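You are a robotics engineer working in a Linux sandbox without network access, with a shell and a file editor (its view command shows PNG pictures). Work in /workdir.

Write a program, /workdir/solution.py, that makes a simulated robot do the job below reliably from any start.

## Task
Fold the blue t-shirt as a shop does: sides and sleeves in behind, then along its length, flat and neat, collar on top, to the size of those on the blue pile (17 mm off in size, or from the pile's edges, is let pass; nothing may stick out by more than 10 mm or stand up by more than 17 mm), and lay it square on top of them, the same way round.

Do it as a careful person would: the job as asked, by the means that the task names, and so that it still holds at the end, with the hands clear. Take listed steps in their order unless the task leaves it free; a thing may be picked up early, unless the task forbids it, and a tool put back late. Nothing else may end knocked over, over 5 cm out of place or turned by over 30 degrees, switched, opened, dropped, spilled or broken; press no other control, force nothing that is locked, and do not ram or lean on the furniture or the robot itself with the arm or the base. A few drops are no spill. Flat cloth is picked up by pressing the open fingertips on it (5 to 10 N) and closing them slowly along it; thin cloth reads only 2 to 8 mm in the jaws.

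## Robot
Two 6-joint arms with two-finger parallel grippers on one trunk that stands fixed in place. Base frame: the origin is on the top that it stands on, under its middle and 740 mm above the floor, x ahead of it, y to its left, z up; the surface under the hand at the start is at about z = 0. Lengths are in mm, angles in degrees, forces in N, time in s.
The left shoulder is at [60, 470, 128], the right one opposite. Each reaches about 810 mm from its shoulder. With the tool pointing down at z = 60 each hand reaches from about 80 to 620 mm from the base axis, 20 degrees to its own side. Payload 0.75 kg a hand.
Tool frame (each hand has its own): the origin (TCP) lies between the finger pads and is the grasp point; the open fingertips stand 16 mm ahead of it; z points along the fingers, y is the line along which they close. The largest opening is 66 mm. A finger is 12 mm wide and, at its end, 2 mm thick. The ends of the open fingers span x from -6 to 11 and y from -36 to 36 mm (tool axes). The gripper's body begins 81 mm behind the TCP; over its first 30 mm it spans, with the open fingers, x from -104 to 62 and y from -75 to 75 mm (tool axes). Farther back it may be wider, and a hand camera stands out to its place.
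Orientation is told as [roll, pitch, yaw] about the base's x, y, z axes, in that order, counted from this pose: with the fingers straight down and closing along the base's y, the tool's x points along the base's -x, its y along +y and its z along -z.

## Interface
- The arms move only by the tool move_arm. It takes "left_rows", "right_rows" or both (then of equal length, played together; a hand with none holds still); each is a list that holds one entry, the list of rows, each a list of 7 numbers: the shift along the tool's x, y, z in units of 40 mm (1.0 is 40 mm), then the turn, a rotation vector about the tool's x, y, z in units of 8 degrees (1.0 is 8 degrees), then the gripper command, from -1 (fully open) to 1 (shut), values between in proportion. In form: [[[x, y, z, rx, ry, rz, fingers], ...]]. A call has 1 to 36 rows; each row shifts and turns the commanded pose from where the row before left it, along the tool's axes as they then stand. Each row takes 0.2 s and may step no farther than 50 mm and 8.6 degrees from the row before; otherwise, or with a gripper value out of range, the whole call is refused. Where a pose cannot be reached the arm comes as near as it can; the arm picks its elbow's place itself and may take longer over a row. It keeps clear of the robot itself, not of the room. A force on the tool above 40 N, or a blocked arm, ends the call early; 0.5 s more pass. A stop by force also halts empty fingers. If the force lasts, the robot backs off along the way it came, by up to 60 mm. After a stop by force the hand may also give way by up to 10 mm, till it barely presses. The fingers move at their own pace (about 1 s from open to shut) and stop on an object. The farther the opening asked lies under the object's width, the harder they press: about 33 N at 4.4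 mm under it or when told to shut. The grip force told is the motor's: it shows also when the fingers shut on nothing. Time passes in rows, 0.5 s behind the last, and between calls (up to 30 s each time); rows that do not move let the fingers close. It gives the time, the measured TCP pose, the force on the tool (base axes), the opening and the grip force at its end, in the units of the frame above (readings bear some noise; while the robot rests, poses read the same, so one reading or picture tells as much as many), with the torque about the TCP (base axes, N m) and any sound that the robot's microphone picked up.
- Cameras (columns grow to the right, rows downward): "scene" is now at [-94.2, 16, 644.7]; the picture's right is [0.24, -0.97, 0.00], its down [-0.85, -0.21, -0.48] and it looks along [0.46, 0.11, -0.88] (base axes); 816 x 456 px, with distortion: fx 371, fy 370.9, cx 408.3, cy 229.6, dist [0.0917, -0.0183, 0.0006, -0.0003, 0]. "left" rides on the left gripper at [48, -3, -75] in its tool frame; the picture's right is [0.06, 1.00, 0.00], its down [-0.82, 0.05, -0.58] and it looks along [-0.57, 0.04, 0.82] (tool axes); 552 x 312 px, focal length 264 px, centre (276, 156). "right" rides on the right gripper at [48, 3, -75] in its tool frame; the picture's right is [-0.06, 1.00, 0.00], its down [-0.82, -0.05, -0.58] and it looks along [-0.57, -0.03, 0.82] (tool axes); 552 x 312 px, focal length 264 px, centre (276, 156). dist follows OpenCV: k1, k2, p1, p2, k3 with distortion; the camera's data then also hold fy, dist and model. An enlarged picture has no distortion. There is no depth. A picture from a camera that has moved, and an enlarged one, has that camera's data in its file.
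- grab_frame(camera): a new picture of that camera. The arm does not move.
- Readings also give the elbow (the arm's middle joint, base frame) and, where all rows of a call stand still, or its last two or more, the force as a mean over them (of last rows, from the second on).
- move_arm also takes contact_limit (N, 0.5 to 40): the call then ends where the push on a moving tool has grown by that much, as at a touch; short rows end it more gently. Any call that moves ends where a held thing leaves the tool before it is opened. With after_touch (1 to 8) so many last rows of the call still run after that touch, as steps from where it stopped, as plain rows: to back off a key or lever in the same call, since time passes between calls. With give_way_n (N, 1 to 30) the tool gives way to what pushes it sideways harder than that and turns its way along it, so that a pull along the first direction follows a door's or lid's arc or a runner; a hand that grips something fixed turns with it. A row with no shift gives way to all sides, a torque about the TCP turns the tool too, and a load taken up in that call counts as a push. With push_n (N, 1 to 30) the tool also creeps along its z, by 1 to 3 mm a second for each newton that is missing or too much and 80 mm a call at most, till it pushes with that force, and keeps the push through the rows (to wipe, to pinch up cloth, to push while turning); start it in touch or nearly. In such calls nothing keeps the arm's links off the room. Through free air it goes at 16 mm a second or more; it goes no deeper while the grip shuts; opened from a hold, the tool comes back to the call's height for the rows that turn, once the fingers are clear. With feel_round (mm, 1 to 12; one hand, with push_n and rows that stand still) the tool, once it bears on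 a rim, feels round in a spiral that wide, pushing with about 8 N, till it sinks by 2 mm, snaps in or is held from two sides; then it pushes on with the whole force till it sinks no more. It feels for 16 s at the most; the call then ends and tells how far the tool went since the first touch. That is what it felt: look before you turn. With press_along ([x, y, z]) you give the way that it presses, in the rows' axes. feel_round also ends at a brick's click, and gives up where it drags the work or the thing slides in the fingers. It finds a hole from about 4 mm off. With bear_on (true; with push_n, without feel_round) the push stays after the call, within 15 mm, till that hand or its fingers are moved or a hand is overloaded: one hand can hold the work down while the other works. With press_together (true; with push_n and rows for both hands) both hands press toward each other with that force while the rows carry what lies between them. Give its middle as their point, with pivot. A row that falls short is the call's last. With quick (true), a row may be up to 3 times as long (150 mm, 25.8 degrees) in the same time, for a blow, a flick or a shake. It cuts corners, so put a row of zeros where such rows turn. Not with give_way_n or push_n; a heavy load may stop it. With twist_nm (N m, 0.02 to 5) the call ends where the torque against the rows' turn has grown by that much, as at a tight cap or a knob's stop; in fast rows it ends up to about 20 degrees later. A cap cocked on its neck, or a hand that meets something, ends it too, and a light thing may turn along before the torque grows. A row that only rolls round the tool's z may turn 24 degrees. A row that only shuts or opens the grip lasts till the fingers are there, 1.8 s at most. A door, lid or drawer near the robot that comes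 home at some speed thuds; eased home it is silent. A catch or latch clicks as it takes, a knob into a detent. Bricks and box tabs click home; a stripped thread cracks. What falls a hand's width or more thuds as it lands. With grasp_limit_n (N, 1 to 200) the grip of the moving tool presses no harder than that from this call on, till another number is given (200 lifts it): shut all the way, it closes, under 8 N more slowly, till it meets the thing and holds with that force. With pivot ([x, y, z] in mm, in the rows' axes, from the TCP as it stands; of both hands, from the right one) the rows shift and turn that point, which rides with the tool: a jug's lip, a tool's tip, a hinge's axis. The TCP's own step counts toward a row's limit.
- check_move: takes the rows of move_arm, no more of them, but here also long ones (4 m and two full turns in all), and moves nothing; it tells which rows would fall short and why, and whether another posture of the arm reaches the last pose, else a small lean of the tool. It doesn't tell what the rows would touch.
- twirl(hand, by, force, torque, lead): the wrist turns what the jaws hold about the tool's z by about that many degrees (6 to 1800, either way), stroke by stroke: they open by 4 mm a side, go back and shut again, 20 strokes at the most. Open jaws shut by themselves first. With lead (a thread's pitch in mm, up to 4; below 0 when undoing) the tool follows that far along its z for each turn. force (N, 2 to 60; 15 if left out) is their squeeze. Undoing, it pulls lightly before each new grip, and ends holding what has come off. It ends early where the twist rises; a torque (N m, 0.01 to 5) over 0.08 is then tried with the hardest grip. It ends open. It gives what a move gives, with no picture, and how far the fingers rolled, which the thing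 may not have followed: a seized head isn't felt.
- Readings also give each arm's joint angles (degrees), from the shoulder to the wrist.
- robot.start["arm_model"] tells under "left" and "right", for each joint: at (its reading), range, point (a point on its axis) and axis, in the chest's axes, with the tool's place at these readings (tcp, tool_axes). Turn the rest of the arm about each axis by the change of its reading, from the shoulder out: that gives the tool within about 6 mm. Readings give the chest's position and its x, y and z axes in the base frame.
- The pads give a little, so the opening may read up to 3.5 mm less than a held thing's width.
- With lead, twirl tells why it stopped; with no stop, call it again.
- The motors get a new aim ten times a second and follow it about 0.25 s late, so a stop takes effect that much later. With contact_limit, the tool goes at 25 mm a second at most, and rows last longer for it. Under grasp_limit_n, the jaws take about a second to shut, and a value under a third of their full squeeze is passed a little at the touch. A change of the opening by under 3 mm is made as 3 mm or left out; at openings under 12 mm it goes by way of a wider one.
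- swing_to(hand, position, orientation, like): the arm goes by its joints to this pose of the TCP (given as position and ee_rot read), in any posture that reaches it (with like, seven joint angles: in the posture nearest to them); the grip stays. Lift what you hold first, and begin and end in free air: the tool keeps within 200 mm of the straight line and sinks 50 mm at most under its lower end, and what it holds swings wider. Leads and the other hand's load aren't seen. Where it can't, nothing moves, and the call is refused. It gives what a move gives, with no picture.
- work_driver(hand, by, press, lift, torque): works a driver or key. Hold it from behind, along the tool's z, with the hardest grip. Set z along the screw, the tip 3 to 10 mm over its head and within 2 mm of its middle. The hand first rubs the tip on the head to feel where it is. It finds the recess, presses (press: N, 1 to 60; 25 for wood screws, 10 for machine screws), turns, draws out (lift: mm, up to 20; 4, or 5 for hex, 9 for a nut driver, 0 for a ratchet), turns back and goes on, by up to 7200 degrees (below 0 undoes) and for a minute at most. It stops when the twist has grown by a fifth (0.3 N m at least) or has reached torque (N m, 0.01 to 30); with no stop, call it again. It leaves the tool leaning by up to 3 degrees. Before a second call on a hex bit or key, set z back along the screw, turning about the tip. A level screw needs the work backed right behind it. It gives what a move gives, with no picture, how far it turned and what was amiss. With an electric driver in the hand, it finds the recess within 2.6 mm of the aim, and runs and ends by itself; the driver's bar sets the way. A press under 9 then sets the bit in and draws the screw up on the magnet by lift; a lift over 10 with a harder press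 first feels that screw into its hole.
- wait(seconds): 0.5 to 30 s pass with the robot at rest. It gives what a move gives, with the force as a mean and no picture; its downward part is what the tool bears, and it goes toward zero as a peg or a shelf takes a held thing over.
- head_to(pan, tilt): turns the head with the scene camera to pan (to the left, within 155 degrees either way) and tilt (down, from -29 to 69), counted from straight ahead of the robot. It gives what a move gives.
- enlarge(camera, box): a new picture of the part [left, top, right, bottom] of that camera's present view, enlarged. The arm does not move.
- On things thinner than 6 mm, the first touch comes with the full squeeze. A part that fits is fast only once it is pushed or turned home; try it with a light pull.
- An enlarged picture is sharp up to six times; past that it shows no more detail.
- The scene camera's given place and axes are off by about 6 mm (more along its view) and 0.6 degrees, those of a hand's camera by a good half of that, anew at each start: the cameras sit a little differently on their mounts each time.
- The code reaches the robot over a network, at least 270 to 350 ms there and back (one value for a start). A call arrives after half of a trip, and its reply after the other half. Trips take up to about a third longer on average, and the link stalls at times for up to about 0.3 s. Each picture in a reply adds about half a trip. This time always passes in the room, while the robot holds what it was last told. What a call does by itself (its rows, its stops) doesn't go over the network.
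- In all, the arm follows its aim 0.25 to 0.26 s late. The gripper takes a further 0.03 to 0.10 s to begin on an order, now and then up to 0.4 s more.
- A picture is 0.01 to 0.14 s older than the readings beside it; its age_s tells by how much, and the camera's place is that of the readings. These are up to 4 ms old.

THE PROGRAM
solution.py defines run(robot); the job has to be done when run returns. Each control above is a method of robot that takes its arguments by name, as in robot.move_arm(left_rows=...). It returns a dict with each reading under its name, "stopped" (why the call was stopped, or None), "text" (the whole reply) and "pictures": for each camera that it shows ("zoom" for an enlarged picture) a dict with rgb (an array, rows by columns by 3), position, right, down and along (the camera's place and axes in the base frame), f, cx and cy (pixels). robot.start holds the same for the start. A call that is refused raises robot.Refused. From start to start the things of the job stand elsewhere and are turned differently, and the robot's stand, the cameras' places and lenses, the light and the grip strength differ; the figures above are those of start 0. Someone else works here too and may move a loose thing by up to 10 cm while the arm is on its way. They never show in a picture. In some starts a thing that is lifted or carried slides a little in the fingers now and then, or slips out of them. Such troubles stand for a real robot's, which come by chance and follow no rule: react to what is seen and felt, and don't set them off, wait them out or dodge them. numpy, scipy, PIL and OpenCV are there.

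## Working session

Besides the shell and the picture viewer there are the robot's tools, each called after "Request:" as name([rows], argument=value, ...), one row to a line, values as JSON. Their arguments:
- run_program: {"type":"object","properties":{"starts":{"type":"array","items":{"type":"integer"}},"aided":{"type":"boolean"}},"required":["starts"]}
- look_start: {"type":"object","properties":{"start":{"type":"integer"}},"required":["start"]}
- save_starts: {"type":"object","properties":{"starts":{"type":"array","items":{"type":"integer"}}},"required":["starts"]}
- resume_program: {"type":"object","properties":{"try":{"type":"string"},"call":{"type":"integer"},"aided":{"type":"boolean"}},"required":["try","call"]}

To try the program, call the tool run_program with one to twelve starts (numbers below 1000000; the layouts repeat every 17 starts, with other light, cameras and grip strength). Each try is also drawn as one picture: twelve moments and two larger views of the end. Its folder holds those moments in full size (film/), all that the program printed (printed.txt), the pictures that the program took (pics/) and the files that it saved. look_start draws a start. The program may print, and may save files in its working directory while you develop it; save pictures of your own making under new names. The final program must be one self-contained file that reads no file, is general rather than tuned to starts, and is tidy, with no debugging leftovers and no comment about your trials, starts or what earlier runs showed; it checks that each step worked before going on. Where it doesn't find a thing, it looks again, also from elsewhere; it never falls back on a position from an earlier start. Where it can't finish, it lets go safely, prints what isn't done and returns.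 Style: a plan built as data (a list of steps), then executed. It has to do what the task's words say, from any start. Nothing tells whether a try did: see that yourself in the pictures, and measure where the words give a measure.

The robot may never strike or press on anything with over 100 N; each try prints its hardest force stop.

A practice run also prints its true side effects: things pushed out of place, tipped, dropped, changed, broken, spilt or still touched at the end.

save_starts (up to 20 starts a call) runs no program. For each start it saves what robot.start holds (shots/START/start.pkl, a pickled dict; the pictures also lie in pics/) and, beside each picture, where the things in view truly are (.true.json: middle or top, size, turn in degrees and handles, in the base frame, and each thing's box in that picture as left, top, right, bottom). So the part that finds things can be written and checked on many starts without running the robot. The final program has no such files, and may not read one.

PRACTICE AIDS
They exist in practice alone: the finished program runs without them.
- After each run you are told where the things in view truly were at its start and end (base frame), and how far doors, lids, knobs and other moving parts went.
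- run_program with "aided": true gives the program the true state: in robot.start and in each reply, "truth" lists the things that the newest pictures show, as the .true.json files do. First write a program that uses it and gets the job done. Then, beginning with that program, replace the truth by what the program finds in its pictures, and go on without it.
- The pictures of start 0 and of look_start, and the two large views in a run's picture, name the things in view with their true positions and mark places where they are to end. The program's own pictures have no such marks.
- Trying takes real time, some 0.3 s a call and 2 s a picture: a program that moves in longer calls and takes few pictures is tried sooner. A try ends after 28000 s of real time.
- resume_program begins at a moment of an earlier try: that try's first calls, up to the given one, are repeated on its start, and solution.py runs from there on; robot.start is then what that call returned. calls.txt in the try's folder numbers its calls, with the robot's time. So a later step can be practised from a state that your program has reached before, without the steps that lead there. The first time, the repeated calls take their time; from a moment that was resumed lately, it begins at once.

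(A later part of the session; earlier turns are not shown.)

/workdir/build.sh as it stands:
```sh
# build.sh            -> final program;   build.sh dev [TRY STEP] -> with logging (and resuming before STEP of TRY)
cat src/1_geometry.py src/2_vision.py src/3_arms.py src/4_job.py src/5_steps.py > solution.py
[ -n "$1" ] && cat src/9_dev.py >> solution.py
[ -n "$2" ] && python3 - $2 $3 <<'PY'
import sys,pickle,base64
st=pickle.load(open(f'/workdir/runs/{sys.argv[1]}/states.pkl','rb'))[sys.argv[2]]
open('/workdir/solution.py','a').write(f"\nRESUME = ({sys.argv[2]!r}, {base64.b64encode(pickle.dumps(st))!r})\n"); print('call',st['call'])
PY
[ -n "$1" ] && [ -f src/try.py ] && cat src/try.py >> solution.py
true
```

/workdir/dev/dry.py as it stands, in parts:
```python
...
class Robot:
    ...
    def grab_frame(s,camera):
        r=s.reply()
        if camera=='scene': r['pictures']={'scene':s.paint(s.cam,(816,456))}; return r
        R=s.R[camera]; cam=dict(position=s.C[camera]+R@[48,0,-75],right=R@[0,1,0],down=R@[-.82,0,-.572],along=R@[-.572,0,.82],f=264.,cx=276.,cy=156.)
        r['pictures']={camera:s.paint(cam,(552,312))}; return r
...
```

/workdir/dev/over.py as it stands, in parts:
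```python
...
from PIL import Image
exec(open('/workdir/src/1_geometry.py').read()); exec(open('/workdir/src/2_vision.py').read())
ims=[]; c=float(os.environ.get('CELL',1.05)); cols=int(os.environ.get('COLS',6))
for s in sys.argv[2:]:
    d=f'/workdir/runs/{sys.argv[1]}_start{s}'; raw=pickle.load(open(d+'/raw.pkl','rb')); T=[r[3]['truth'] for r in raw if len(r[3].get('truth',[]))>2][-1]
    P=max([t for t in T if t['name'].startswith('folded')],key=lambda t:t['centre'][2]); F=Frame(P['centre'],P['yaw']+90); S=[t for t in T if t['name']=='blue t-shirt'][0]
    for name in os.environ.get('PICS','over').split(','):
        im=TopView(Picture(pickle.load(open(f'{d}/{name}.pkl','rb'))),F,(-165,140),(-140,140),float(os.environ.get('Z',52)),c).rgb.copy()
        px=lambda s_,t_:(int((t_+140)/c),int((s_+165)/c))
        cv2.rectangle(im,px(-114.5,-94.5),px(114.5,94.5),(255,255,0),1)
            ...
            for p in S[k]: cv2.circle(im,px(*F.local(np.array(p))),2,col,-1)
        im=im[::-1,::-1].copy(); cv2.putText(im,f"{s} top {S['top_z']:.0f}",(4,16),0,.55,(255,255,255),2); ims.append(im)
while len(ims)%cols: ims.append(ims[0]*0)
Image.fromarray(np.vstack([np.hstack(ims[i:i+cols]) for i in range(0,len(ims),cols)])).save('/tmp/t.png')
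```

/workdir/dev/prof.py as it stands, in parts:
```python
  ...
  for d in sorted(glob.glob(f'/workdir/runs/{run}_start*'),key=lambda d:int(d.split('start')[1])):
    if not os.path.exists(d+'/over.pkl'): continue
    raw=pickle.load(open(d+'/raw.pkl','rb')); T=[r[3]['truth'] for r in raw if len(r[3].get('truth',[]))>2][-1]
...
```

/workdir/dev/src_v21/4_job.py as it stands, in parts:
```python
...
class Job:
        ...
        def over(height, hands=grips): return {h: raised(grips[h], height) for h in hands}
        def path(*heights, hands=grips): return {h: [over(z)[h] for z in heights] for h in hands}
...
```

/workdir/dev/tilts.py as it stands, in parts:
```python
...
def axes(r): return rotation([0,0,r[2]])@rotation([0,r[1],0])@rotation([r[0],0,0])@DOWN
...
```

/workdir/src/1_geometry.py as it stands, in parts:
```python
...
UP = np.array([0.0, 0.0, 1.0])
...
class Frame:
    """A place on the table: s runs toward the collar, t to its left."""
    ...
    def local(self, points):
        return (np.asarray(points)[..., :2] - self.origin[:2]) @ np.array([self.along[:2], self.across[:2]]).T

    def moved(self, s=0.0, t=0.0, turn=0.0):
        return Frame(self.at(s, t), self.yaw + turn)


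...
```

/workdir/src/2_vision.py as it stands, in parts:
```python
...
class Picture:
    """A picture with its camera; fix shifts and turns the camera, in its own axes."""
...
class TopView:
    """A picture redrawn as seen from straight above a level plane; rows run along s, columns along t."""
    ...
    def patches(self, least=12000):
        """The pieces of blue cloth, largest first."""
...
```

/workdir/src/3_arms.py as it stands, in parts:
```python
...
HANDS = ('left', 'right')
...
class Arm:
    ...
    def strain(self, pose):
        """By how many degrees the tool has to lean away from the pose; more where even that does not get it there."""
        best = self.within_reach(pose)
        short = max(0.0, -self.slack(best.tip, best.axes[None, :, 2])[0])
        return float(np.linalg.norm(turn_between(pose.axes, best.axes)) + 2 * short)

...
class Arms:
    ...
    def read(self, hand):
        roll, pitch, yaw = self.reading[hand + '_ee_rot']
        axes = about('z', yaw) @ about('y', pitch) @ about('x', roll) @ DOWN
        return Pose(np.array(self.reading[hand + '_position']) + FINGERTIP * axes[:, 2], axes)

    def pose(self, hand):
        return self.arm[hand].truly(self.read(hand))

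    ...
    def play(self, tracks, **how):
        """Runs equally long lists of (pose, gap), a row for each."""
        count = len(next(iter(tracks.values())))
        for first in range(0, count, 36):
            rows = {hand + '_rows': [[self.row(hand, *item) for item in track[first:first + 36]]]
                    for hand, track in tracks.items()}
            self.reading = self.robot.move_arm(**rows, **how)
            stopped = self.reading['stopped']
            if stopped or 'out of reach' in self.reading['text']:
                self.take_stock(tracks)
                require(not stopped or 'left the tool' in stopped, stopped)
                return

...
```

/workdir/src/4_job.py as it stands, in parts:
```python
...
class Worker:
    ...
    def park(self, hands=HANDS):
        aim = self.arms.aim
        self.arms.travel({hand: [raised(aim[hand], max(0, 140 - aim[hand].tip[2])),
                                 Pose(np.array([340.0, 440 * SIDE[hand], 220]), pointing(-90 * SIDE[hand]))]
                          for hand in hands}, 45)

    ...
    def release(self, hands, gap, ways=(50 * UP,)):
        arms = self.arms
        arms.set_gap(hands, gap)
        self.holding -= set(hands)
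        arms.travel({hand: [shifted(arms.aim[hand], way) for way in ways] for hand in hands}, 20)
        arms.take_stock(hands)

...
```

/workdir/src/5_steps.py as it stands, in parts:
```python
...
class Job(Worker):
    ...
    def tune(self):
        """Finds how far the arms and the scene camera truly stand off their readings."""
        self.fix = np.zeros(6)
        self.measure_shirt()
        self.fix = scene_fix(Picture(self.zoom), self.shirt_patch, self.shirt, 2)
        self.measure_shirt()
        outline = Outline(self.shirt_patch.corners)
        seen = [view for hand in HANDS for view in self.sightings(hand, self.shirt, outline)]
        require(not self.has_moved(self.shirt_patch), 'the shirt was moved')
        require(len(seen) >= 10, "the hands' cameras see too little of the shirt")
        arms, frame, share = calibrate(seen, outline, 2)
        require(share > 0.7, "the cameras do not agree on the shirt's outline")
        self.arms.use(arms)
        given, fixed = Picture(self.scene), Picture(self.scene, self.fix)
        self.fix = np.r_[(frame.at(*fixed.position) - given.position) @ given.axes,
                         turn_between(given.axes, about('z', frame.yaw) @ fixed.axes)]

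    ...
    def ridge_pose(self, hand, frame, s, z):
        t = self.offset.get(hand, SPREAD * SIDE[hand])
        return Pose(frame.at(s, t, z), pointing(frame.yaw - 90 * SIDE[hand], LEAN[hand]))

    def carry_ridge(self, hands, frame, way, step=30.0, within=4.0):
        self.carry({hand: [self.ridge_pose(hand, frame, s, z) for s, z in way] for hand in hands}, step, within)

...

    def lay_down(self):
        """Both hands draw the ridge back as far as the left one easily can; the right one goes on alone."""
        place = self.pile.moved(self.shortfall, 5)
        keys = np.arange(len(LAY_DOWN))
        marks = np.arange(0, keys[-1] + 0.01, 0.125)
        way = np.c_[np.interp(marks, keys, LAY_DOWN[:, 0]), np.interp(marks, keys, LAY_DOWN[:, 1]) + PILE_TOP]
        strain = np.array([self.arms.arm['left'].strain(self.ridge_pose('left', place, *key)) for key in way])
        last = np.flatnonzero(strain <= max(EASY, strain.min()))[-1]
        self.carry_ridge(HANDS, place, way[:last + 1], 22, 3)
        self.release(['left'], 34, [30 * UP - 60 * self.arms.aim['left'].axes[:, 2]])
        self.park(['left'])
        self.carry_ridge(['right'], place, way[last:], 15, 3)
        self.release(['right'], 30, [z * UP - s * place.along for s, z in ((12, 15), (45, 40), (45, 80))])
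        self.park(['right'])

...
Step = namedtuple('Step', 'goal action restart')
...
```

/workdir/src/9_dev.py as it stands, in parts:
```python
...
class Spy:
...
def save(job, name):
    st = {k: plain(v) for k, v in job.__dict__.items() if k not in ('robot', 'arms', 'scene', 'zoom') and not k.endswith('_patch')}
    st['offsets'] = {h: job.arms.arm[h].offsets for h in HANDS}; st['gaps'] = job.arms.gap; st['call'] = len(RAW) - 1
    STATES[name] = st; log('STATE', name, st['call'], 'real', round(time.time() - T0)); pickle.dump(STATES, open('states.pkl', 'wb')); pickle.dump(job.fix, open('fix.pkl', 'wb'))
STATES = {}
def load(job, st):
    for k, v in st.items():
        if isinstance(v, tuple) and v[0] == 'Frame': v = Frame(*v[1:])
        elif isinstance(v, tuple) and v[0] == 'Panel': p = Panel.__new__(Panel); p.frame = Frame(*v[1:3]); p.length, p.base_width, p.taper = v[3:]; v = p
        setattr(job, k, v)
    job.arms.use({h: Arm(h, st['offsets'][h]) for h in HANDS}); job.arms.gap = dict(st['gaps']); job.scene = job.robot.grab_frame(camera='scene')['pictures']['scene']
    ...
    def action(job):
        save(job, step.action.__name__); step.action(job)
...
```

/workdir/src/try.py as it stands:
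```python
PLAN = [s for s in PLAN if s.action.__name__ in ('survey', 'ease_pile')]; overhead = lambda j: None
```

```bash
cd /workdir; grep -A2 -E "slide_pile" runs/023_start16/log.txt | cut -c1-150 | head -34; echo; grep -A2 -E "slide_pile t=|slide_pile/press t=" runs/023_start5/log.txt | cut -c1-150 | head -14
```

```text
5 ease_pile/slide_pile/hover t=10.4
   l aim=[107.3, -149.2, 87.6] lag=[0.3, -2.0, -1.6] F=[0.6, -2.1, 3.5] w=30.1 r=[-4.2, -49.7, -117.1]
   r aim=[148.8, -261.8, 85.7] lag=[1.8, -2.8, 0.2] F=[2.1, -0.3, 3.3] w=30.1 r=[-1.0, -29.2, 109.2]
6 ease_pile/slide_pile/press t=12.1
   l aim=[107.3, -149.2, 57.6] lag=[-0.9, 1.2, 1.0] F=[0.2, -2.7, 2.6] w=30.1 r=[-4.6, -50.6, -117.1]
   r aim=[148.8, -261.8, 55.7] lag=[1.2, 1.2, 1.0] F=[1.2, -1.0, 4.5] w=30.1 r=[0.0, -30.0, 108.3]
7 ease_pile/slide_pile/press t=14.8
   l aim=[106.4, -148.0, 58.6] lag=[0.8, -2.6, -9.9] F=[-0.1, 2.6, 6.8] w=30.1 r=[-4.4, -51.0, -116.9]
   r aim=[150.0, -260.6, 56.7] lag=[-0.4, -1.4, -19.0] F=[-0.7, -1.3, 8.5] w=29.8 r=[0.0, -30.1, 108.7]
8 ease_pile/slide_pile/press t=16.4
   l aim=[106.4, -148.0, 58.6] lag=[0.9, -3.2, -10.9] F=[-1.2, 5.3, 8.8] w=30.1 r=[-4.2, -51.2, -117.0]
   r aim=[150.0, -260.6, 56.7] lag=[-0.2, -1.3, -19.7] F=[0.6, -2.3, 9.6] w=29.4 r=[-0.1, -30.2, 108.7]
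9 ease_pile/slide_pile/press t=18.0
   l aim=[106.4, -148.0, 58.6] lag=[0.8, -3.7, -11.1] F=[-1.2, 6.5, 9.3] w=30.1 r=[-4.1, -51.4, -117.1]
   r aim=[150.0, -260.6, 56.7] lag=[-0.1, -1.2, -20.0] F=[-0.9, -1.9, 9.3] w=29.4 r=[-0.1, -30.2, 108.7]
10 ease_pile/slide_pile t=20.9
   l aim=[163.9, -164.0, 58.6] lag=[-2.6, -5.8, -9.0] F=[-6.3, 13.5, 8.9] w=30.1 r=[-3.2, -52.1, -137.7]
   r aim=[166.3, -284.7, 56.7] lag=[-2.1, 3.9, -19.7] F=[0.4, 9.0, 7.6] w=29.4 r=[-0.2, -31.2, 90.5]
11 ease_pile/slide_pile/release/release t=21.9
   l aim=[161.3, -169.8, 49.6] lag=[0.2, -0.2, -0.1] F=[-7.7, 13.3, 9.3] w=30.1 r=[-3.2, -52.1, -137.8]
   r aim=[164.2, -280.8, 37.0] lag=[0.3, -0.4, -0.4] F=[0.1, 6.5, 9.4] w=29.4 r=[-0.1, -31.2, 90.1]
12 ease_pile/slide_pile/release/release t=23.4
   l aim=[161.3, -169.8, 99.6] lag=[1.2, 3.3, -23.0] F=[-6.5, 12.6, -1.6] w=30.1 r=[-6.7, -50.3, -134.9]
   r aim=[164.2, -280.8, 87.0] lag=[-0.9, -7.3, -10.9] F=[-1.3, 1.6, -5.9] w=30.1 r=[0.8, -29.7, 88.1]
13 ease_pile/slide_pile/park t=27.5
   l aim=[340.0, 440.0, 220.0] lag=[-1.5, 1.9, -9.1] F=[-2.0, 0.8, -5.6] w=30.1 r=[-1.2, -1.6, -90.2]
   r aim=[340.0, -440.0, 220.0] lag=[-1.1, 1.5, 0.3] F=[-5.9, -1.1, -5.8] w=30.1 r=[0.2, -0.8, 89.8]
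15 ease_pile/slide_pile/hover t=32.2
   l aim=[110.1, -153.8, 87.6] lag=[2.0, -1.1, 10.4] F=[0.9, -1.9, 3.5] w=30.1 r=[-3.3, -50.8, -118.3]
   r aim=[151.1, -266.6, 85.7] lag=[4.0, -0.4, 7.2] F=[1.3, -0.9, 3.2] w=30.1 r=[-0.8, -29.8, 108.8]
16 ease_pile/slide_pile/press t=34.2
   l aim=[110.1, -153.8, 57.6] lag=[-3.0, 3.6, -3.9] F=[-4.7, 11.2, 1.5] w=30.1 r=[-5.6, -50.4, -115.6]
   r aim=[151.1, -266.6, 55.7] lag=[0.4, 1.7, 0.0] F=[1.7, 0.3, 4.3] w=30.1 r=[-0.3, -30.3, 108.4]
17 ease_pile/slide_pile/press/arrive t=35.3

6 ease_pile/slide_pile/press t=12.4
   l aim=[134.7, -182.6, 57.6] lag=[1.0, -0.7, -0.7] F=[0.5, -1.6, 2.8] w=29.9 r=[0.0, -48.0, -116.3]
   r aim=[197.4, -339.3, 53.4] lag=[-0.5, 0.3, -0.4] F=[0.4, 0.3, 4.3] w=29.9 r=[0.2, -12.1, 66.6]
7 ease_pile/slide_pile/press t=15.0
   l aim=[135.6, -183.3, 56.9] lag=[-2.1, -5.8, -20.1] F=[-2.1, 10.0, 5.9] w=29.9 r=[0.2, -48.5, -116.5]
   r aim=[197.0, -339.0, 53.0] lag=[-1.3, -3.2, -14.8] F=[-1.0, -1.7, 11.1] w=30.1 r=[0.2, -12.3, 66.6]
8 ease_pile/slide_pile/press t=16.7
   l aim=[135.6, -183.3, 56.9] lag=[-2.2, -7.8, -20.3] F=[-2.3, 9.9, 7.6] w=29.9 r=[0.4, -48.8, -116.6]
   r aim=[197.0, -339.0, 53.0] lag=[-1.3, -3.2, -14.9] F=[-0.1, 0.0, 9.3] w=29.9 r=[0.2, -12.3, 66.6]
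9 ease_pile/slide_pile t=19.6
   l aim=[110.6, -198.3, 56.9] lag=[-3.0, -11.8, -18.5] F=[-3.0, 9.1, 9.1] w=29.7 r=[-22.2, -54.7, -94.9]
   r aim=[221.6, -323.7, 53.0] lag=[-9.2, -5.2, -15.2] F=[-15.0, -9.0, 14.9] w=31.7 r=[1.2, -11.8, 85.9]
--
15 ease_pile/slide_pile/press t=33.6
```

```bash
cd /workdir; echo "PLAN = [s for s in PLAN if s.action.__name__ not in ('ease_pile',)]" > src/try.py; sh build.sh dev; python3 dev/dry.py 0 1 3 5 14 16 2>&1 | tail -20
```

```text
===== 0
===== 1
===== 3
===== 5
===== 14
===== 16
```

Request:
run_program(starts=[102,103,104,105,107,110,111,113,115,116,117,118], aided=true)

```text
start 102: the program ran to its end; ended at 228 s after 114 calls; force stops 0; side effects: none; picture: runs/024_start102/film.png
truly, at the start (base frame, mm): blue t-shirt middle [290.0, 169.0, 2.0], its own corners (two of the hem, then the upper outer ends) [[40.0, 306.0, 2.0], [80.0, -24.0, 2.0], [434.0, -68.0, 3.0], [374.0, 433.0, 3.0]], the middle of its top edge [491.0, 193.0, 2.0], 100% lying open; folded blue t-shirt middle [136.0, -213.0, 31.0], turned -72.0 degrees; folded blue t-shirt middle [150.0, -214.0, 10.0], turned -74.0 degrees
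truly, at the end (base frame, mm): blue t-shirt middle [137.0, -217.0, 53.0], its own corners (two of the hem, then the upper outer ends) [[222.0, -174.0, 49.0], [204.0, -243.0, 58.0], [172.0, -151.0, 63.0], [189.0, -249.0, 51.0]], the middle of its top edge [251.0, -196.0, 42.0], 27% lying open; folded blue t-shirt middle [136.0, -213.0, 31.0], turned -72.0 degrees; folded blue t-shirt middle [150.0, -214.0, 10.0], turned -74.0 degrees

start 103: the program ran to its end; ended at 219 s after 109 calls; force stops 0; side effects: none; picture: runs/024_start103/film.png
truly, at the start (base frame, mm): blue t-shirt middle [291.0, 87.0, 2.0], its own corners (two of the hem, then the upper outer ends) [[37.0, 216.0, 2.0], [87.0, -113.0, 2.0], [443.0, -145.0, 3.0], [366.0, 354.0, 3.0]], the middle of its top edge [492.0, 118.0, 2.0], 100% lying open; folded blue t-shirt middle [253.0, -287.0, 31.0], turned -92.0 degrees; folded blue t-shirt middle [263.0, -297.0, 10.0], turned -94.0 degrees
truly, at the end (base frame, mm): blue t-shirt middle [245.0, -283.0, 53.0], its own corners (two of the hem, then the upper outer ends) [[342.0, -259.0, 47.0], [346.0, -301.0, 48.0], [288.0, -215.0, 57.0], [279.0, -339.0, 51.0]], the middle of its top edge [357.0, -282.0, 44.0], 27% lying open; folded blue t-shirt middle [252.0, -287.0, 31.0], turned -92.0 degrees; folded blue t-shirt middle [263.0, -297.0, 10.0], turned -94.0 degrees

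start 104: the program ran to its end; ended at 237 s after 108 calls; force stops 0; side effects: none; picture: runs/024_start104/film.png
truly, at the start (base frame, mm): blue t-shirt middle [279.0, 216.0, 2.0], its own corners (two of the hem, then the upper outer ends) [[16.0, 328.0, 2.0], [90.0, 3.0, 2.0], [446.0, -5.0, 3.0], [335.0, 488.0, 3.0]], the middle of its top edge [477.0, 261.0, 2.0], 100% lying open; folded blue t-shirt middle [182.0, -240.0, 31.0], turned -83.0 degrees; folded blue t-shirt middle [196.0, -242.0, 10.0], turned -86.0 degrees
truly, at the end (base frame, mm): blue t-shirt middle [176.0, -243.0, 53.0], its own corners (two of the hem, then the upper outer ends) [[257.0, -229.0, 52.0], [251.0, -246.0, 55.0], [223.0, -180.0, 60.0], [216.0, -294.0, 55.0]], the middle of its top edge [287.0, -239.0, 43.0], 27% lying open; folded blue t-shirt middle [182.0, -240.0, 31.0], turned -83.0 degrees; folded blue t-shirt middle [196.0, -242.0, 10.0], turned -86.0 degrees

start 105: the program ran to its end; ended at 229 s after 111 calls; force stops 0; side effects: none; picture: runs/024_start105/film.png
truly, at the start (base frame, mm): blue t-shirt middle [299.0, 110.0, 2.0], its own corners (two of the hem, then the upper outer ends) [[81.0, 295.0, 2.0], [55.0, -37.0, 2.0], [394.0, -150.0, 3.0], [433.0, 353.0, 3.0]], the middle of its top edge [501.0, 95.0, 2.0], 100% lying open; folded blue t-shirt middle [108.0, -236.0, 31.0], turned -94.0 degrees; folded blue t-shirt middle [117.0, -249.0, 10.0], turned -97.0 degrees
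truly, at the end (base frame, mm): blue t-shirt middle [108.0, -240.0, 54.0], its own corners (two of the hem, then the upper outer ends) [[180.0, -228.0, 56.0], [188.0, -263.0, 52.0], [160.0, -182.0, 64.0], [145.0, -276.0, 50.0]], the middle of its top edge [221.0, -260.0, 41.0], 27% lying open; folded blue t-shirt middle [108.0, -236.0, 31.0], turned -94.0 degrees; folded blue t-shirt middle [117.0, -249.0, 10.0], turned -97.0 degrees

start 107: the program ran to its end; ended at 226 s after 111 calls; force stops 0; side effects: none; picture: runs/024_start107/film.png
truly, at the start (base frame, mm): blue t-shirt middle [277.0, 122.0, 2.0], its own corners (two of the hem, then the upper outer ends) [[9.0, 220.0, 2.0], [98.0, -101.0, 2.0], [455.0, -91.0, 3.0], [320.0, 395.0, 3.0]], the middle of its top edge [472.0, 176.0, 2.0], 100% lying open; folded blue t-shirt middle [168.0, -257.0, 31.0], turned -114.0 degrees; folded blue t-shirt middle [173.0, -264.0, 10.0], turned -117.0 degrees
truly, at the end (base frame, mm): blue t-shirt middle [159.0, -257.0, 54.0], its own corners (two of the hem, then the upper outer ends) [[232.0, -292.0, 47.0], [225.0, -308.0, 53.0], [228.0, -220.0, 60.0], [174.0, -314.0, 53.0]], the middle of its top edge [257.0, -315.0, 43.0], 27% lying open; folded blue t-shirt middle [168.0, -258.0, 31.0], turned -114.0 degrees; folded blue t-shirt middle [173.0, -264.0, 10.0], turned -117.0 degrees

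start 110: the program ran to its end; ended at 224 s after 113 calls; force stops 0; side effects: none; picture: runs/024_start110/film.png
truly, at the start (base frame, mm): blue t-shirt middle [306.0, 121.0, 2.0], its own corners (two of the hem, then the upper outer ends) [[73.0, 286.0, 2.0], [76.0, -47.0, 2.0], [423.0, -130.0, 3.0], [419.0, 374.0, 3.0]], the middle of its top edge [509.0, 123.0, 2.0], 100% lying open; folded blue t-shirt middle [169.0, -247.0, 31.0], turned -92.0 degrees; folded blue t-shirt middle [180.0, -257.0, 10.0], turned -94.0 degrees
truly, at the end (base frame, mm): blue t-shirt middle [161.0, -246.0, 55.0], its own corners (two of the hem, then the upper outer ends) [[265.0, -225.0, 46.0], [245.0, -255.0, 56.0], [210.0, -199.0, 59.0], [197.0, -300.0, 56.0]], the middle of its top edge [268.0, -247.0, 46.0], 25% lying open; folded blue t-shirt middle [169.0, -247.0, 31.0], turned -92.0 degrees; folded blue t-shirt middle [180.0, -257.0, 10.0], turned -94.0 degrees

start 111: the program ran to its end; ended at 229 s after 111 calls; force stops 0; side effects: none; picture: runs/024_start111/film.png
truly, at the start (base frame, mm): blue t-shirt middle [286.0, 111.0, 2.0], its own corners (two of the hem, then the upper outer ends) [[18.0, 209.0, 2.0], [107.0, -112.0, 2.0], [464.0, -102.0, 3.0], [329.0, 384.0, 3.0]], the middle of its top edge [481.0, 165.0, 2.0], 100% lying open; folded blue t-shirt middle [201.0, -236.0, 31.0], turned -113.0 degrees; folded blue t-shirt middle [206.0, -242.0, 10.0], turned -115.0 degrees
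truly, at the end (base frame, mm): blue t-shirt middle [197.0, -234.0, 55.0], its own corners (two of the hem, then the upper outer ends) [[274.0, -260.0, 49.0], [261.0, -287.0, 53.0], [265.0, -197.0, 64.0], [203.0, -292.0, 51.0]], the middle of its top edge [301.0, -269.0, 46.0], 26% lying open; folded blue t-shirt middle [201.0, -236.0, 31.0], turned -112.0 degrees; folded blue t-shirt middle [206.0, -242.0, 10.0], turned -115.0 degrees

start 113: the program ran to its end; ended at 219 s after 117 calls; force stops 0; side effects: none; picture: runs/024_start113/film.png
truly, at the start (base frame, mm): blue t-shirt middle [288.0, 166.0, 2.0], its own corners (two of the hem, then the upper outer ends) [[18.0, 258.0, 2.0], [115.0, -61.0, 2.0], [471.0, -42.0, 3.0], [324.0, 441.0, 3.0]], the middle of its top edge [482.0, 225.0, 2.0], 100% lying open; folded blue t-shirt middle [134.0, -231.0, 31.0], turned -98.0 degrees; folded blue t-shirt middle [143.0, -246.0, 10.0], turned -101.0 degrees
truly, at the end (base frame, mm): blue t-shirt middle [131.0, -228.0, 55.0], its own corners (two of the hem, then the upper outer ends) [[210.0, -244.0, 51.0], [209.0, -265.0, 50.0], [195.0, -175.0, 66.0], [185.0, -264.0, 53.0]], the middle of its top edge [243.0, -235.0, 43.0], 26% lying open; folded blue t-shirt middle [134.0, -231.0, 31.0], turned -98.0 degrees; folded blue t-shirt middle [143.0, -246.0, 10.0], turned -101.0 degrees

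start 115: the program ran to its end; ended at 224 s after 111 calls; force stops 0; side effects: none; picture: runs/024_start115/film.png
truly, at the start (base frame, mm): blue t-shirt middle [262.0, 162.0, 2.0], its own corners (two of the hem, then the upper outer ends) [[-14.0, 234.0, 2.0], [106.0, -77.0, 2.0], [460.0, -32.0, 3.0], [277.0, 439.0, 3.0]], the middle of its top edge [451.0, 236.0, 2.0], 100% lying open; folded blue t-shirt middle [160.0, -218.0, 31.0], turned -72.0 degrees; folded blue t-shirt middle [173.0, -218.0, 10.0], turned -75.0 degrees
truly, at the end (base frame, mm): blue t-shirt middle [167.0, -213.0, 53.0], its own corners (two of the hem, then the upper outer ends) [[253.0, -175.0, 48.0], [271.0, -203.0, 50.0], [192.0, -137.0, 66.0], [225.0, -245.0, 60.0]], the middle of its top edge [273.0, -183.0, 41.0], 27% lying open; folded blue t-shirt middle [160.0, -218.0, 31.0], turned -72.0 degrees; folded blue t-shirt middle [173.0, -218.0, 10.0], turned -75.0 degrees

start 116: the program ran to its end; ended at 240 s after 116 calls; force stops 0; side effects: none; picture: runs/024_start116/film.png
truly, at the start (base frame, mm): blue t-shirt middle [276.0, 171.0, 2.0], its own corners (two of the hem, then the upper outer ends) [[-4.0, 226.0, 2.0], [134.0, -77.0, 2.0], [485.0, -11.0, 3.0], [275.0, 448.0, 3.0]], the middle of its top edge [460.0, 255.0, 2.0], 100% lying open
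truly, at the end (base frame, mm): blue t-shirt middle [98.0, -184.0, 54.0], its own corners (two of the hem, then the upper outer ends) [[191.0, -181.0, 50.0], [184.0, -195.0, 52.0], [152.0, -129.0, 66.0], [145.0, -236.0, 59.0]], the middle of its top edge [206.0, -193.0, 43.0], 26% lying open; folded blue t-shirt middle [89.0, -184.0, 31.0], turned -92.0 degrees; folded blue t-shirt middle [100.0, -194.0, 10.0], turned -94.0 degrees

start 117: the program ran to its end; ended at 223 s after 105 calls; force stops 0; side effects: none; picture: runs/024_start117/film.png
truly, at the start (base frame, mm): blue t-shirt middle [276.0, 142.0, 2.0], its own corners (two of the hem, then the upper outer ends) [[15.0, 257.0, 2.0], [84.0, -69.0, 2.0], [441.0, -81.0, 3.0], [336.0, 413.0, 3.0]], the middle of its top edge [474.0, 184.0, 2.0], 100% lying open; folded blue t-shirt middle [246.0, -283.0, 31.0], turned -63.0 degrees; folded blue t-shirt middle [258.0, -289.0, 10.0], turned -66.0 degrees
truly, at the end (base frame, mm): blue t-shirt middle [240.0, -285.0, 53.0], its own corners (two of the hem, then the upper outer ends) [[326.0, -242.0, 49.0], [325.0, -271.0, 52.0], [261.0, -207.0, 57.0], [303.0, -316.0, 52.0]], the middle of its top edge [339.0, -239.0, 48.0], 27% lying open; folded blue t-shirt middle [245.0, -283.0, 31.0], turned -63.0 degrees; folded blue t-shirt middle [258.0, -289.0, 10.0], turned -66.0 degrees

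start 118: the program ran to its end; ended at 227 s after 117 calls; force stops 0; side effects: none; picture: runs/024_start118/film.png
truly, at the start (base frame, mm): blue t-shirt middle [248.0, 188.0, 2.0], its own corners (two of the hem, then the upper outer ends) [[-29.0, 258.0, 2.0], [94.0, -52.0, 2.0], [447.0, -4.0, 3.0], [261.0, 465.0, 3.0]], the middle of its top edge [436.0, 263.0, 2.0], 100% lying open; folded blue t-shirt middle [72.0, -223.0, 31.0], turned -72.0 degrees; folded blue t-shirt middle [85.0, -224.0, 10.0], turned -74.0 degrees
truly, at the end (base frame, mm): blue t-shirt middle [82.0, -228.0, 54.0], its own corners (two of the hem, then the upper outer ends) [[165.0, -192.0, 46.0], [158.0, -205.0, 49.0], [125.0, -166.0, 66.0], [141.0, -255.0, 52.0]], the middle of its top edge [196.0, -226.0, 36.0], 27% lying open; folded blue t-shirt middle [71.0, -223.0, 31.0], turned -72.0 degrees; folded blue t-shirt middle [85.0, -224.0, 10.0], turned -74.0 degrees
```

```bash
cd /workdir; python3 - <<'EOF'
s=open('/workdir/dev/over.py').read()
s=s.replace("while len(ims)%cols","while len(ims)%cols",1).replace("os.environ.get('Z',52)","os.environ.get('Z',58)").replace("(-165,140),(-140,140)","(-150,150),(-140,140)").replace("(s_+165)","(s_+150)")
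s=s.replace("for s in sys.argv[2:]:\n    d=f'/workdir/runs/{sys.argv[1]}_start{s}'","import glob\nfor s in sys.argv[2:] or sorted((d.split('start')[1].split('/')[0] for d in glob.glob(f'/workdir/runs/{sys.argv[1]}_start*/over.pkl')),key=int):\n    run,s=s.split(':') if ':' in s else (sys.argv[1],s); d=f'/workdir/runs/{run}_start{s}'")
s=s.replace("F=Frame(P['centre'],P['yaw']+90);","F=Frame(P['centre'],P['yaw']+90); G=F; st=pickle.load(open(d+'/states.pkl','rb'))['end']['pile']; V=Frame(st[1],F.yaw);")
s=s.replace("'rb'))),F,(-150","'rb'))),V,(-150").replace('f"{s} top','f"{s} L{int(s)%17} top')
open('/workdir/dev/over.py','w').write(s)
EOF
cat > dev/res.py <<'EOF'
"""res.py run... : true end state in the pile's frame, with the stages of the lay"""
import sys,pickle,glob,os,numpy as np
exec(open('/workdir/src/1_geometry.py').read()); exec(open('/workdir/src/2_vision.py').read())
A=[]
for run in sys.argv[1:]:
  for d in sorted(glob.glob(f'/workdir/runs/{run}*/over.pkl'),key=lambda d:int(d.split('start')[1].split('/')[0])):
    d=os.path.dirname(d); n=int(d.split('start')[1]); raw=pickle.load(open(d+'/raw.pkl','rb')); T=[r[3]['truth'] for r in raw if len(r[3].get('truth',[]))>2][-1]; st=pickle.load(open(d+'/states.pkl','rb'))['end']
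    P=max([t for t in T if t['name'].startswith('folded')],key=lambda t:t['centre'][2]); F=Frame(P['centre'],P['yaw']+90); S=[t for t in T if t['name']=='blue t-shirt'][0]
    V=Frame(st['pile'][1],F.yaw); p=TopView(Picture(pickle.load(open(d+'/over.pkl','rb'))),V,(-200,160),(-150,150),58,1).patches()[0]; e=V.local(p.edge)
    s0=np.median(e[(abs(e[:,1])<50)&(e[:,0]<0),0]); cut=[e[abs(e[:,0]-s0-s)<2,1] for s in (20,105,185)]
    k=F.local(np.array(S['corners'])); stages=[]; m=None
    for name,tag,kw,r in raw:
        if name=='move_arm': m=r
        t=[t for t in r.get('truth',[]) if t['name']=='blue t-shirt']
        if name=='enlarge' and t and (('bring' in tag and 'has_moved' in tag) or 'lay_down' in tag or 'inspect' in tag):
            stages.append(('%+4d/%-3d'%(F.local(m['tips']['right'])[0],m['tips']['right'][2]-42) if 'lay_down' in tag else '')+' n%+4d%+3d'%tuple(F.local(np.array(t[0]['neck']))))
    row=np.r_[s0,e[:,0].max(),[v for c in cut for v in (c.max(),c.min())],F.local(np.array(S['centre'])),S['top_z']]; A.append(row)
    fmt='near%+4.0f far%+4.0f | %+4.0f%+4.0f |%+4.0f%+4.0f |%+4.0f%+4.0f | c%+3.0f%+3.0f top %2.0f'
    print('%3d L%-2d'%(n,n%17),fmt%tuple(row),'|',' |'.join(stages))
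print('   mean',fmt%tuple(np.mean(A,0))); print('    std',fmt%tuple(np.std(A,0)))
EOF
python3 dev/res.py 024; python3 dev/over.py 024
```

```text
102 L0  near-100 far+130 |  +92 -82 | +87 -93 | +89-106 | c -0 -4 top 73 |  n+130 +3 |  -5/71  n+125+11 | -55/20  n+110-20 | n+114-19
103 L1  near-115 far+114 |  +82 -87 | +92 -84 | +99 -88 | c -7 +4 top 70 |  n+137 -9 | -43/20  n+104+10 | -45/19  n+104 +7 | n+104 +8
104 L2  near-114 far+117 |  +82 -92 | +83 -96 | +86 -98 | c -6 -2 top 69 |  n+118-10 | -38/20  n +98-10 | -38/19  n +97-12 | n+104-11
105 L3  near-103 far+121 |  +79 -81 | +84 -89 | +83 -99 | c +0 -4 top 72 |  n+164+17 | -18/43  n+124 +9 | -47/18  n+112-15 | n+114-16
107 L5  near-108 far+123 |  +82 -86 | +83 -94 | +84-101 | c -9 -3 top 72 |  n+117 -4 | -45/21  n+102-12 | -45/19  n+101-16 | n+104-15
110 L8  near-110 far+113 |  +74 -80 | +82 -86 | +84 -90 | c -8 +1 top 75 |  n+146 +5 | -40/18  n +94 +6 | -40/18  n +94 +4 | n +98 +3
111 L9  near-110 far+116 |  +78 -85 | +84 -90 | +83 -93 | c -4 +0 top 75 |  n+178 +4 | -44/21  n +99+13 | -43/18  n +96+11 | n+105 +6
113 L11 near-101 far+128 |  +79 -85 | +82 -88 | +88 -92 | c -3 +3 top 73 |  n+141+15 | -56/20  n+102+19 | -56/19  n+102+17 | n+108+11
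115 L13 near-106 far+117 |  +75 -84 | +84 -87 | +89 -88 | c +8 +3 top 71 |  n+140 +7 |  -6/54  n+123 +8 | -40/20  n+116 -4 | n+118 -1
116 L14 near-103 far+125 |  +88 -84 | +85 -91 | +92 -95 | c +9 +0 top 73 |  n+128+10 | -14/54  n+117+14 | -51/20  n+112 -1 | n+117 -4
117 L15 near-105 far+119 |  +91 -82 | +86 -90 | +86 -99 | c -5 +0 top 72 |  n+163 -7 | -38/20  n+106 +0 | -40/20  n+103 +1 | n+103 -3
118 L16 near-104 far+127 |  +79 -84 | +85 -99 | +85-114 | c +9 -8 top 78 |  n+128 +9 | +76/108 n+130 +4 | -46/18  n+116-38 | n+117-41
   mean near-107 far+121 |  +82 -84 | +85 -91 | +87 -97 | c -1 -1 top 73
    std near  +5 far  +5 |   +6  +3 |  +3  +4 |  +4  +7 | c +6 +3 top  2
```

View /tmp/t.png

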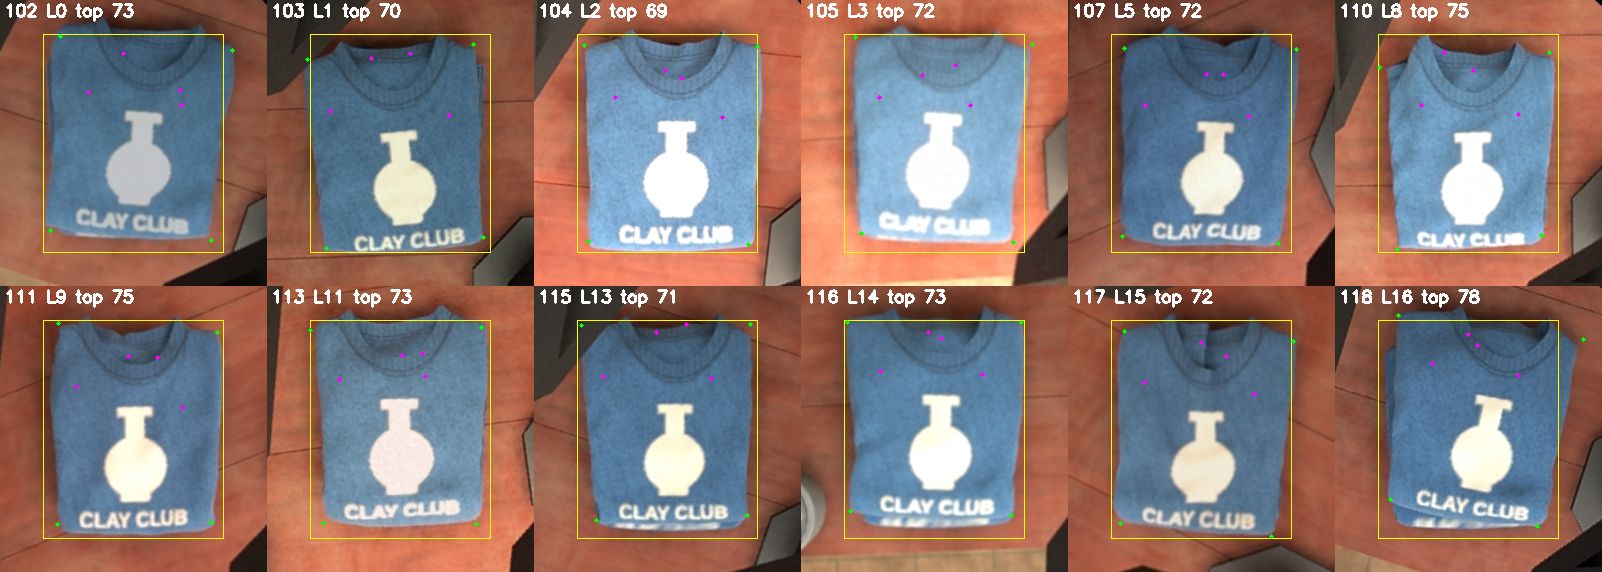

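```bash
cd /workdir; cat > src/try.py <<'EOF'
PLAN = [s for s in PLAN if s.action.__name__ not in ('ease_pile',)]
def neck(job, what):
    r = job.robot.grab_frame(camera='scene'); T = r['truth']; S = [t for t in T if t['name'] == 'blue t-shirt'][0]; F = job.pile
    print(what, 'hand %d/%d' % (F.local(job.arms.pose('right').tip)[0], job.arms.pose('right').tip[2] - 42), 'neck %d %d /%d' % (*F.local(np.array(S['neck'])), S['neck'][2] - 42), 'hem', np.round(F.local(np.array(S['own_corners'][:2]))).astype(int).tolist(), end=' | ')
def lay_down(self):
    place = self.pile.moved(self.shortfall, 5)
    for s, z in BOTH:
        self.carry_ridge(HANDS, place, [(s, z + 42)], 22, 3); neck(self, 'two(%d)' % self.arms.arm['left'].strain(self.ridge_pose('left', place, s, z + 42)))
    self.release(['left'], 34, [30 * UP - 60 * self.arms.aim['left'].axes[:, 2]]); self.park(['left'])
    for s, z in ONE:
        self.carry_ridge(['right'], place, [(s, z + 42)], 15, 3); neck(self, 'one')
    self.release(['right'], 30, [z * UP - s * place.along for s, z in ((12, 15), (45, 40), (45, 80))]); self.park(['right'])
PLAN = [Step(s.goal, lay_down, None) if s.action.__name__ == 'lay_down' else s for s in PLAN]
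BOTH = [(124, 160), (90, 136), (60, 134), (40, 132), (30, 98)]
ONE = [(5, 70), (-30, 34), (-54, 21)]
EOF
sh build.sh dev 024_start118 lay_down
```

```text
call 93
```

Request:
resume_program(try="024_start118", call=93, aided=true)

```text
start 118: the program crashed; ended at 160 s after 0 calls; force stops 0; side effects: club tee is still touched; picture: runs/025_start118/film.png
truly, at the start (base frame, mm): blue t-shirt middle [248.0, 188.0, 2.0], its own corners (two of the hem, then the upper outer ends) [[-29.0, 258.0, 2.0], [94.0, -52.0, 2.0], [447.0, -4.0, 3.0], [261.0, 465.0, 3.0]], the middle of its top edge [436.0, 263.0, 2.0], 100% lying open; folded blue t-shirt middle [72.0, -223.0, 31.0], turned -72.0 degrees; folded blue t-shirt middle [85.0, -224.0, 10.0], turned -74.0 degrees
truly, at the end (base frame, mm): blue t-shirt middle [187.0, -179.0, 179.0], its own corners (two of the hem, then the upper outer ends) [[177.0, -187.0, 88.0], [156.0, -191.0, 76.0], [193.0, -117.0, 139.0], [187.0, -221.0, 129.0]], the middle of its top edge [190.0, -174.0, 69.0], 10% lying open; folded blue t-shirt middle [72.0, -223.0, 31.0], turned -72.0 degrees; folded blue t-shirt middle [85.0, -224.0, 10.0], turned -74.0 degrees
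Traceback (most recent call last):
  File "solution.py", line 989, in run
    _run(Spy(robot)); j = JOB[0]
    ~~~~^^^^^^^^^^^^
  File "solution.py", line 911, in run
    job, index, restarts = Job(robot), 0, 4
                           ~~~^^^^^^^
  File "solution.py", line 970, in init
    _init(self, robot); JOB.append(self)
    ~~~~~^^^^^^^^^^^^^
  File "solution.py", line 688, in __init__
    super().__init__(robot)
    ~~~~~~~~~~~~~~~~^^^^^^^
  File "solution.py", line 551, in __init__
    self.scene, self.zoom, self.fix = robot.start['pictures']['scene'], None, np.zeros(6)
                                      ~~~~~~~~~~~~~~~~~~~~~~~^^^^^^^^^
KeyError: 'scene'
```

```bash
cd /workdir; sed -i "s/self.scene, self.zoom, self.fix = robot.start\['pictures'\]\['scene'\], None, np.zeros(6)/self.scene, self.zoom, self.fix = None, None, np.zeros(6)/" src/4_job.py; sh build.sh dev 024_start118 lay_down; wc -l solution.py
```

```text
call 93
1008 solution.py
```

Request:
resume_program(try="024_start118", call=93, aided=true)

```text
start 118: the program ran to its end; ended at 236 s after 41 calls; force stops 0; side effects: none; picture: runs/026_start118/film.png
truly, at the start (base frame, mm): blue t-shirt middle [248.0, 188.0, 2.0], its own corners (two of the hem, then the upper outer ends) [[-29.0, 258.0, 2.0], [94.0, -52.0, 2.0], [447.0, -4.0, 3.0], [261.0, 465.0, 3.0]], the middle of its top edge [436.0, 263.0, 2.0], 100% lying open; folded blue t-shirt middle [72.0, -223.0, 31.0], turned -72.0 degrees; folded blue t-shirt middle [85.0, -224.0, 10.0], turned -74.0 degrees
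truly, at the end (base frame, mm): blue t-shirt middle [206.0, -166.0, 39.0], its own corners (two of the hem, then the upper outer ends) [[174.0, -160.0, 31.0], [185.0, -199.0, 34.0], [186.0, -121.0, 18.0], [227.0, -203.0, 24.0]], the middle of its top edge [223.0, -175.0, 1.0], 16% lying open; folded blue t-shirt middle [72.0, -223.0, 31.0], turned -72.0 degrees; folded blue t-shirt middle [85.0, -224.0, 10.0], turned -74.0 degrees
two(15) hand 127/160 neck 157 -3 /-41 hem [[116, 26], [114, -14]] | two(24) hand 91/136 neck 157 -3 /-41 hem [[116, 26], [114, -14]] | two(33) hand 62/134 neck 157 -3 /-41 hem [[116, 26], [114, -14]] | two(40) hand 42/132 neck 157 -3 /-41 hem [[116, 26], [114, -14]] | two(42) hand 30/97 neck 157 -3 /-41 hem [[116, 26], [114, -14]] | one hand 8/70 neck 157 -3 /-41 hem [[116, 26], [114, -14]] | one hand -26/34 neck 157 -3 /-41 hem [[116, 26], [114, -14]] | one hand -50/21 neck 157 -3 /-41 hem [[116, 26], [114, -14]] |
```

```bash
cd /workdir; sed -i "s/    STATES\[name\] = st;/    STATES[name] = pickle.loads(pickle.dumps(st));/" src/9_dev.py; python3 - <<'EOF'
import pickle,glob
for f in glob.glob('/workdir/runs/024_start*/states.pkl'):
    S=pickle.load(open(f,'rb'))
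    for k in ('bring_to_pile','lay_down'): S[k]['gaps']={'left':0,'right':0}; S[k]['holding']={'left','right'}
    pickle.dump(S,open(f,'wb'))
EOF
sh build.sh dev 024_start118 lay_down
```

```text
call 93
```

Request:
resume_program(try="024_start118", call=93, aided=true)

```text
start 118: the program ran to its end; ended at 239 s after 42 calls; force stops 0; side effects: none; picture: runs/027_start118/film.png
truly, at the start (base frame, mm): blue t-shirt middle [248.0, 188.0, 2.0], its own corners (two of the hem, then the upper outer ends) [[-29.0, 258.0, 2.0], [94.0, -52.0, 2.0], [447.0, -4.0, 3.0], [261.0, 465.0, 3.0]], the middle of its top edge [436.0, 263.0, 2.0], 100% lying open; folded blue t-shirt middle [72.0, -223.0, 31.0], turned -72.0 degrees; folded blue t-shirt middle [85.0, -224.0, 10.0], turned -74.0 degrees
truly, at the end (base frame, mm): blue t-shirt middle [66.0, -225.0, 54.0], its own corners (two of the hem, then the upper outer ends) [[146.0, -183.0, 46.0], [153.0, -212.0, 50.0], [102.0, -157.0, 64.0], [124.0, -257.0, 51.0]], the middle of its top edge [183.0, -206.0, 43.0], 28% lying open; folded blue t-shirt middle [72.0, -223.0, 31.0], turned -72.0 degrees; folded blue t-shirt middle [85.0, -224.0, 10.0], turned -74.0 degrees
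two(15) hand 125/161 neck 127 6 /-7 hem [[110, 4], [96, -3]] | two(24) hand 92/135 neck 122 7 /-30 hem [[106, 6], [97, -3]] | two(33) hand 60/133 neck 120 6 /-24 hem [[101, 5], [94, -6]] | two(40) hand 42/131 neck 119 8 /-16 hem [[87, 9], [88, -6]] | two(42) hand 32/97 neck 120 5 /-23 hem [[86, 13], [85, -6]] | one hand 6/69 neck 123 5 /-24 hem [[86, 13], [85, -7]] | one hand -28/33 neck 120 0 /-15 hem [[86, 13], [83, -11]] | one hand -51/20 neck 110 -18 /1 hem [[83, 13], [80, -15]] |
```

```bash
cd /workdir; sed -i 's/^BOTH = .*/BOTH = [(96, 195), (96, 160), (70, 140), (45, 120), (25, 98)]/' src/try.py; sh build.sh dev 024_start118 lay_down
```

```text
call 93
```

Request:
resume_program(try="024_start118", call=93, aided=true)

```text
start 118: the program ran to its end; ended at 242 s after 46 calls; force stops 0; side effects: none; picture: runs/028_start118/film.png
truly, at the start (base frame, mm): blue t-shirt middle [248.0, 188.0, 2.0], its own corners (two of the hem, then the upper outer ends) [[-29.0, 258.0, 2.0], [94.0, -52.0, 2.0], [447.0, -4.0, 3.0], [261.0, 465.0, 3.0]], the middle of its top edge [436.0, 263.0, 2.0], 100% lying open; folded blue t-shirt middle [72.0, -223.0, 31.0], turned -72.0 degrees; folded blue t-shirt middle [85.0, -224.0, 10.0], turned -74.0 degrees
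truly, at the end (base frame, mm): blue t-shirt middle [59.0, -228.0, 55.0], its own corners (two of the hem, then the upper outer ends) [[128.0, -196.0, 45.0], [141.0, -226.0, 49.0], [99.0, -156.0, 66.0], [112.0, -259.0, 52.0]], the middle of its top edge [177.0, -205.0, 48.0], 28% lying open; folded blue t-shirt middle [72.0, -223.0, 31.0], turned -72.0 degrees; folded blue t-shirt middle [85.0, -224.0, 10.0], turned -74.0 degrees
two(22) hand 99/193 neck 100 7 /26 hem [[83, 3], [66, -3]] | two(22) hand 97/162 neck 99 2 /2 hem [[82, 2], [68, -6]] | two(30) hand 70/139 neck 102 1 /1 hem [[59, 9], [68, -6]] | two(38) hand 46/117 neck 107 3 /1 hem [[60, 10], [68, -13]] | two(44) hand 26/97 neck 107 2 /1 hem [[61, 10], [67, -12]] | one hand 6/68 neck 109 2 /2 hem [[62, 8], [66, -14]] | one hand -27/34 neck 102 0 /2 hem [[62, 7], [65, -18]] | one hand -52/19 neck 105 -16 /7 hem [[61, 7], [61, -25]] |
```

```bash
cd /workdir; python3 dev/res.py 027 028 | grep -v -E "mean|std" | cut -c1-100; COLS=3 CELL=0.8 python3 dev/over.py 024 118 027:118 028:118
```

```text
118 L16 near-110 far+123 |  +85 -86 | +87 -94 | +89-105 | c -6 -0 top 75 |  +33/97  n+121 +7 | -50/2
118 L16 near-119 far+117 |  +84 -86 | +85 -91 | +87-101 | c-14 -1 top 82 |  +27/97  n+107 +4 | -51/1
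```

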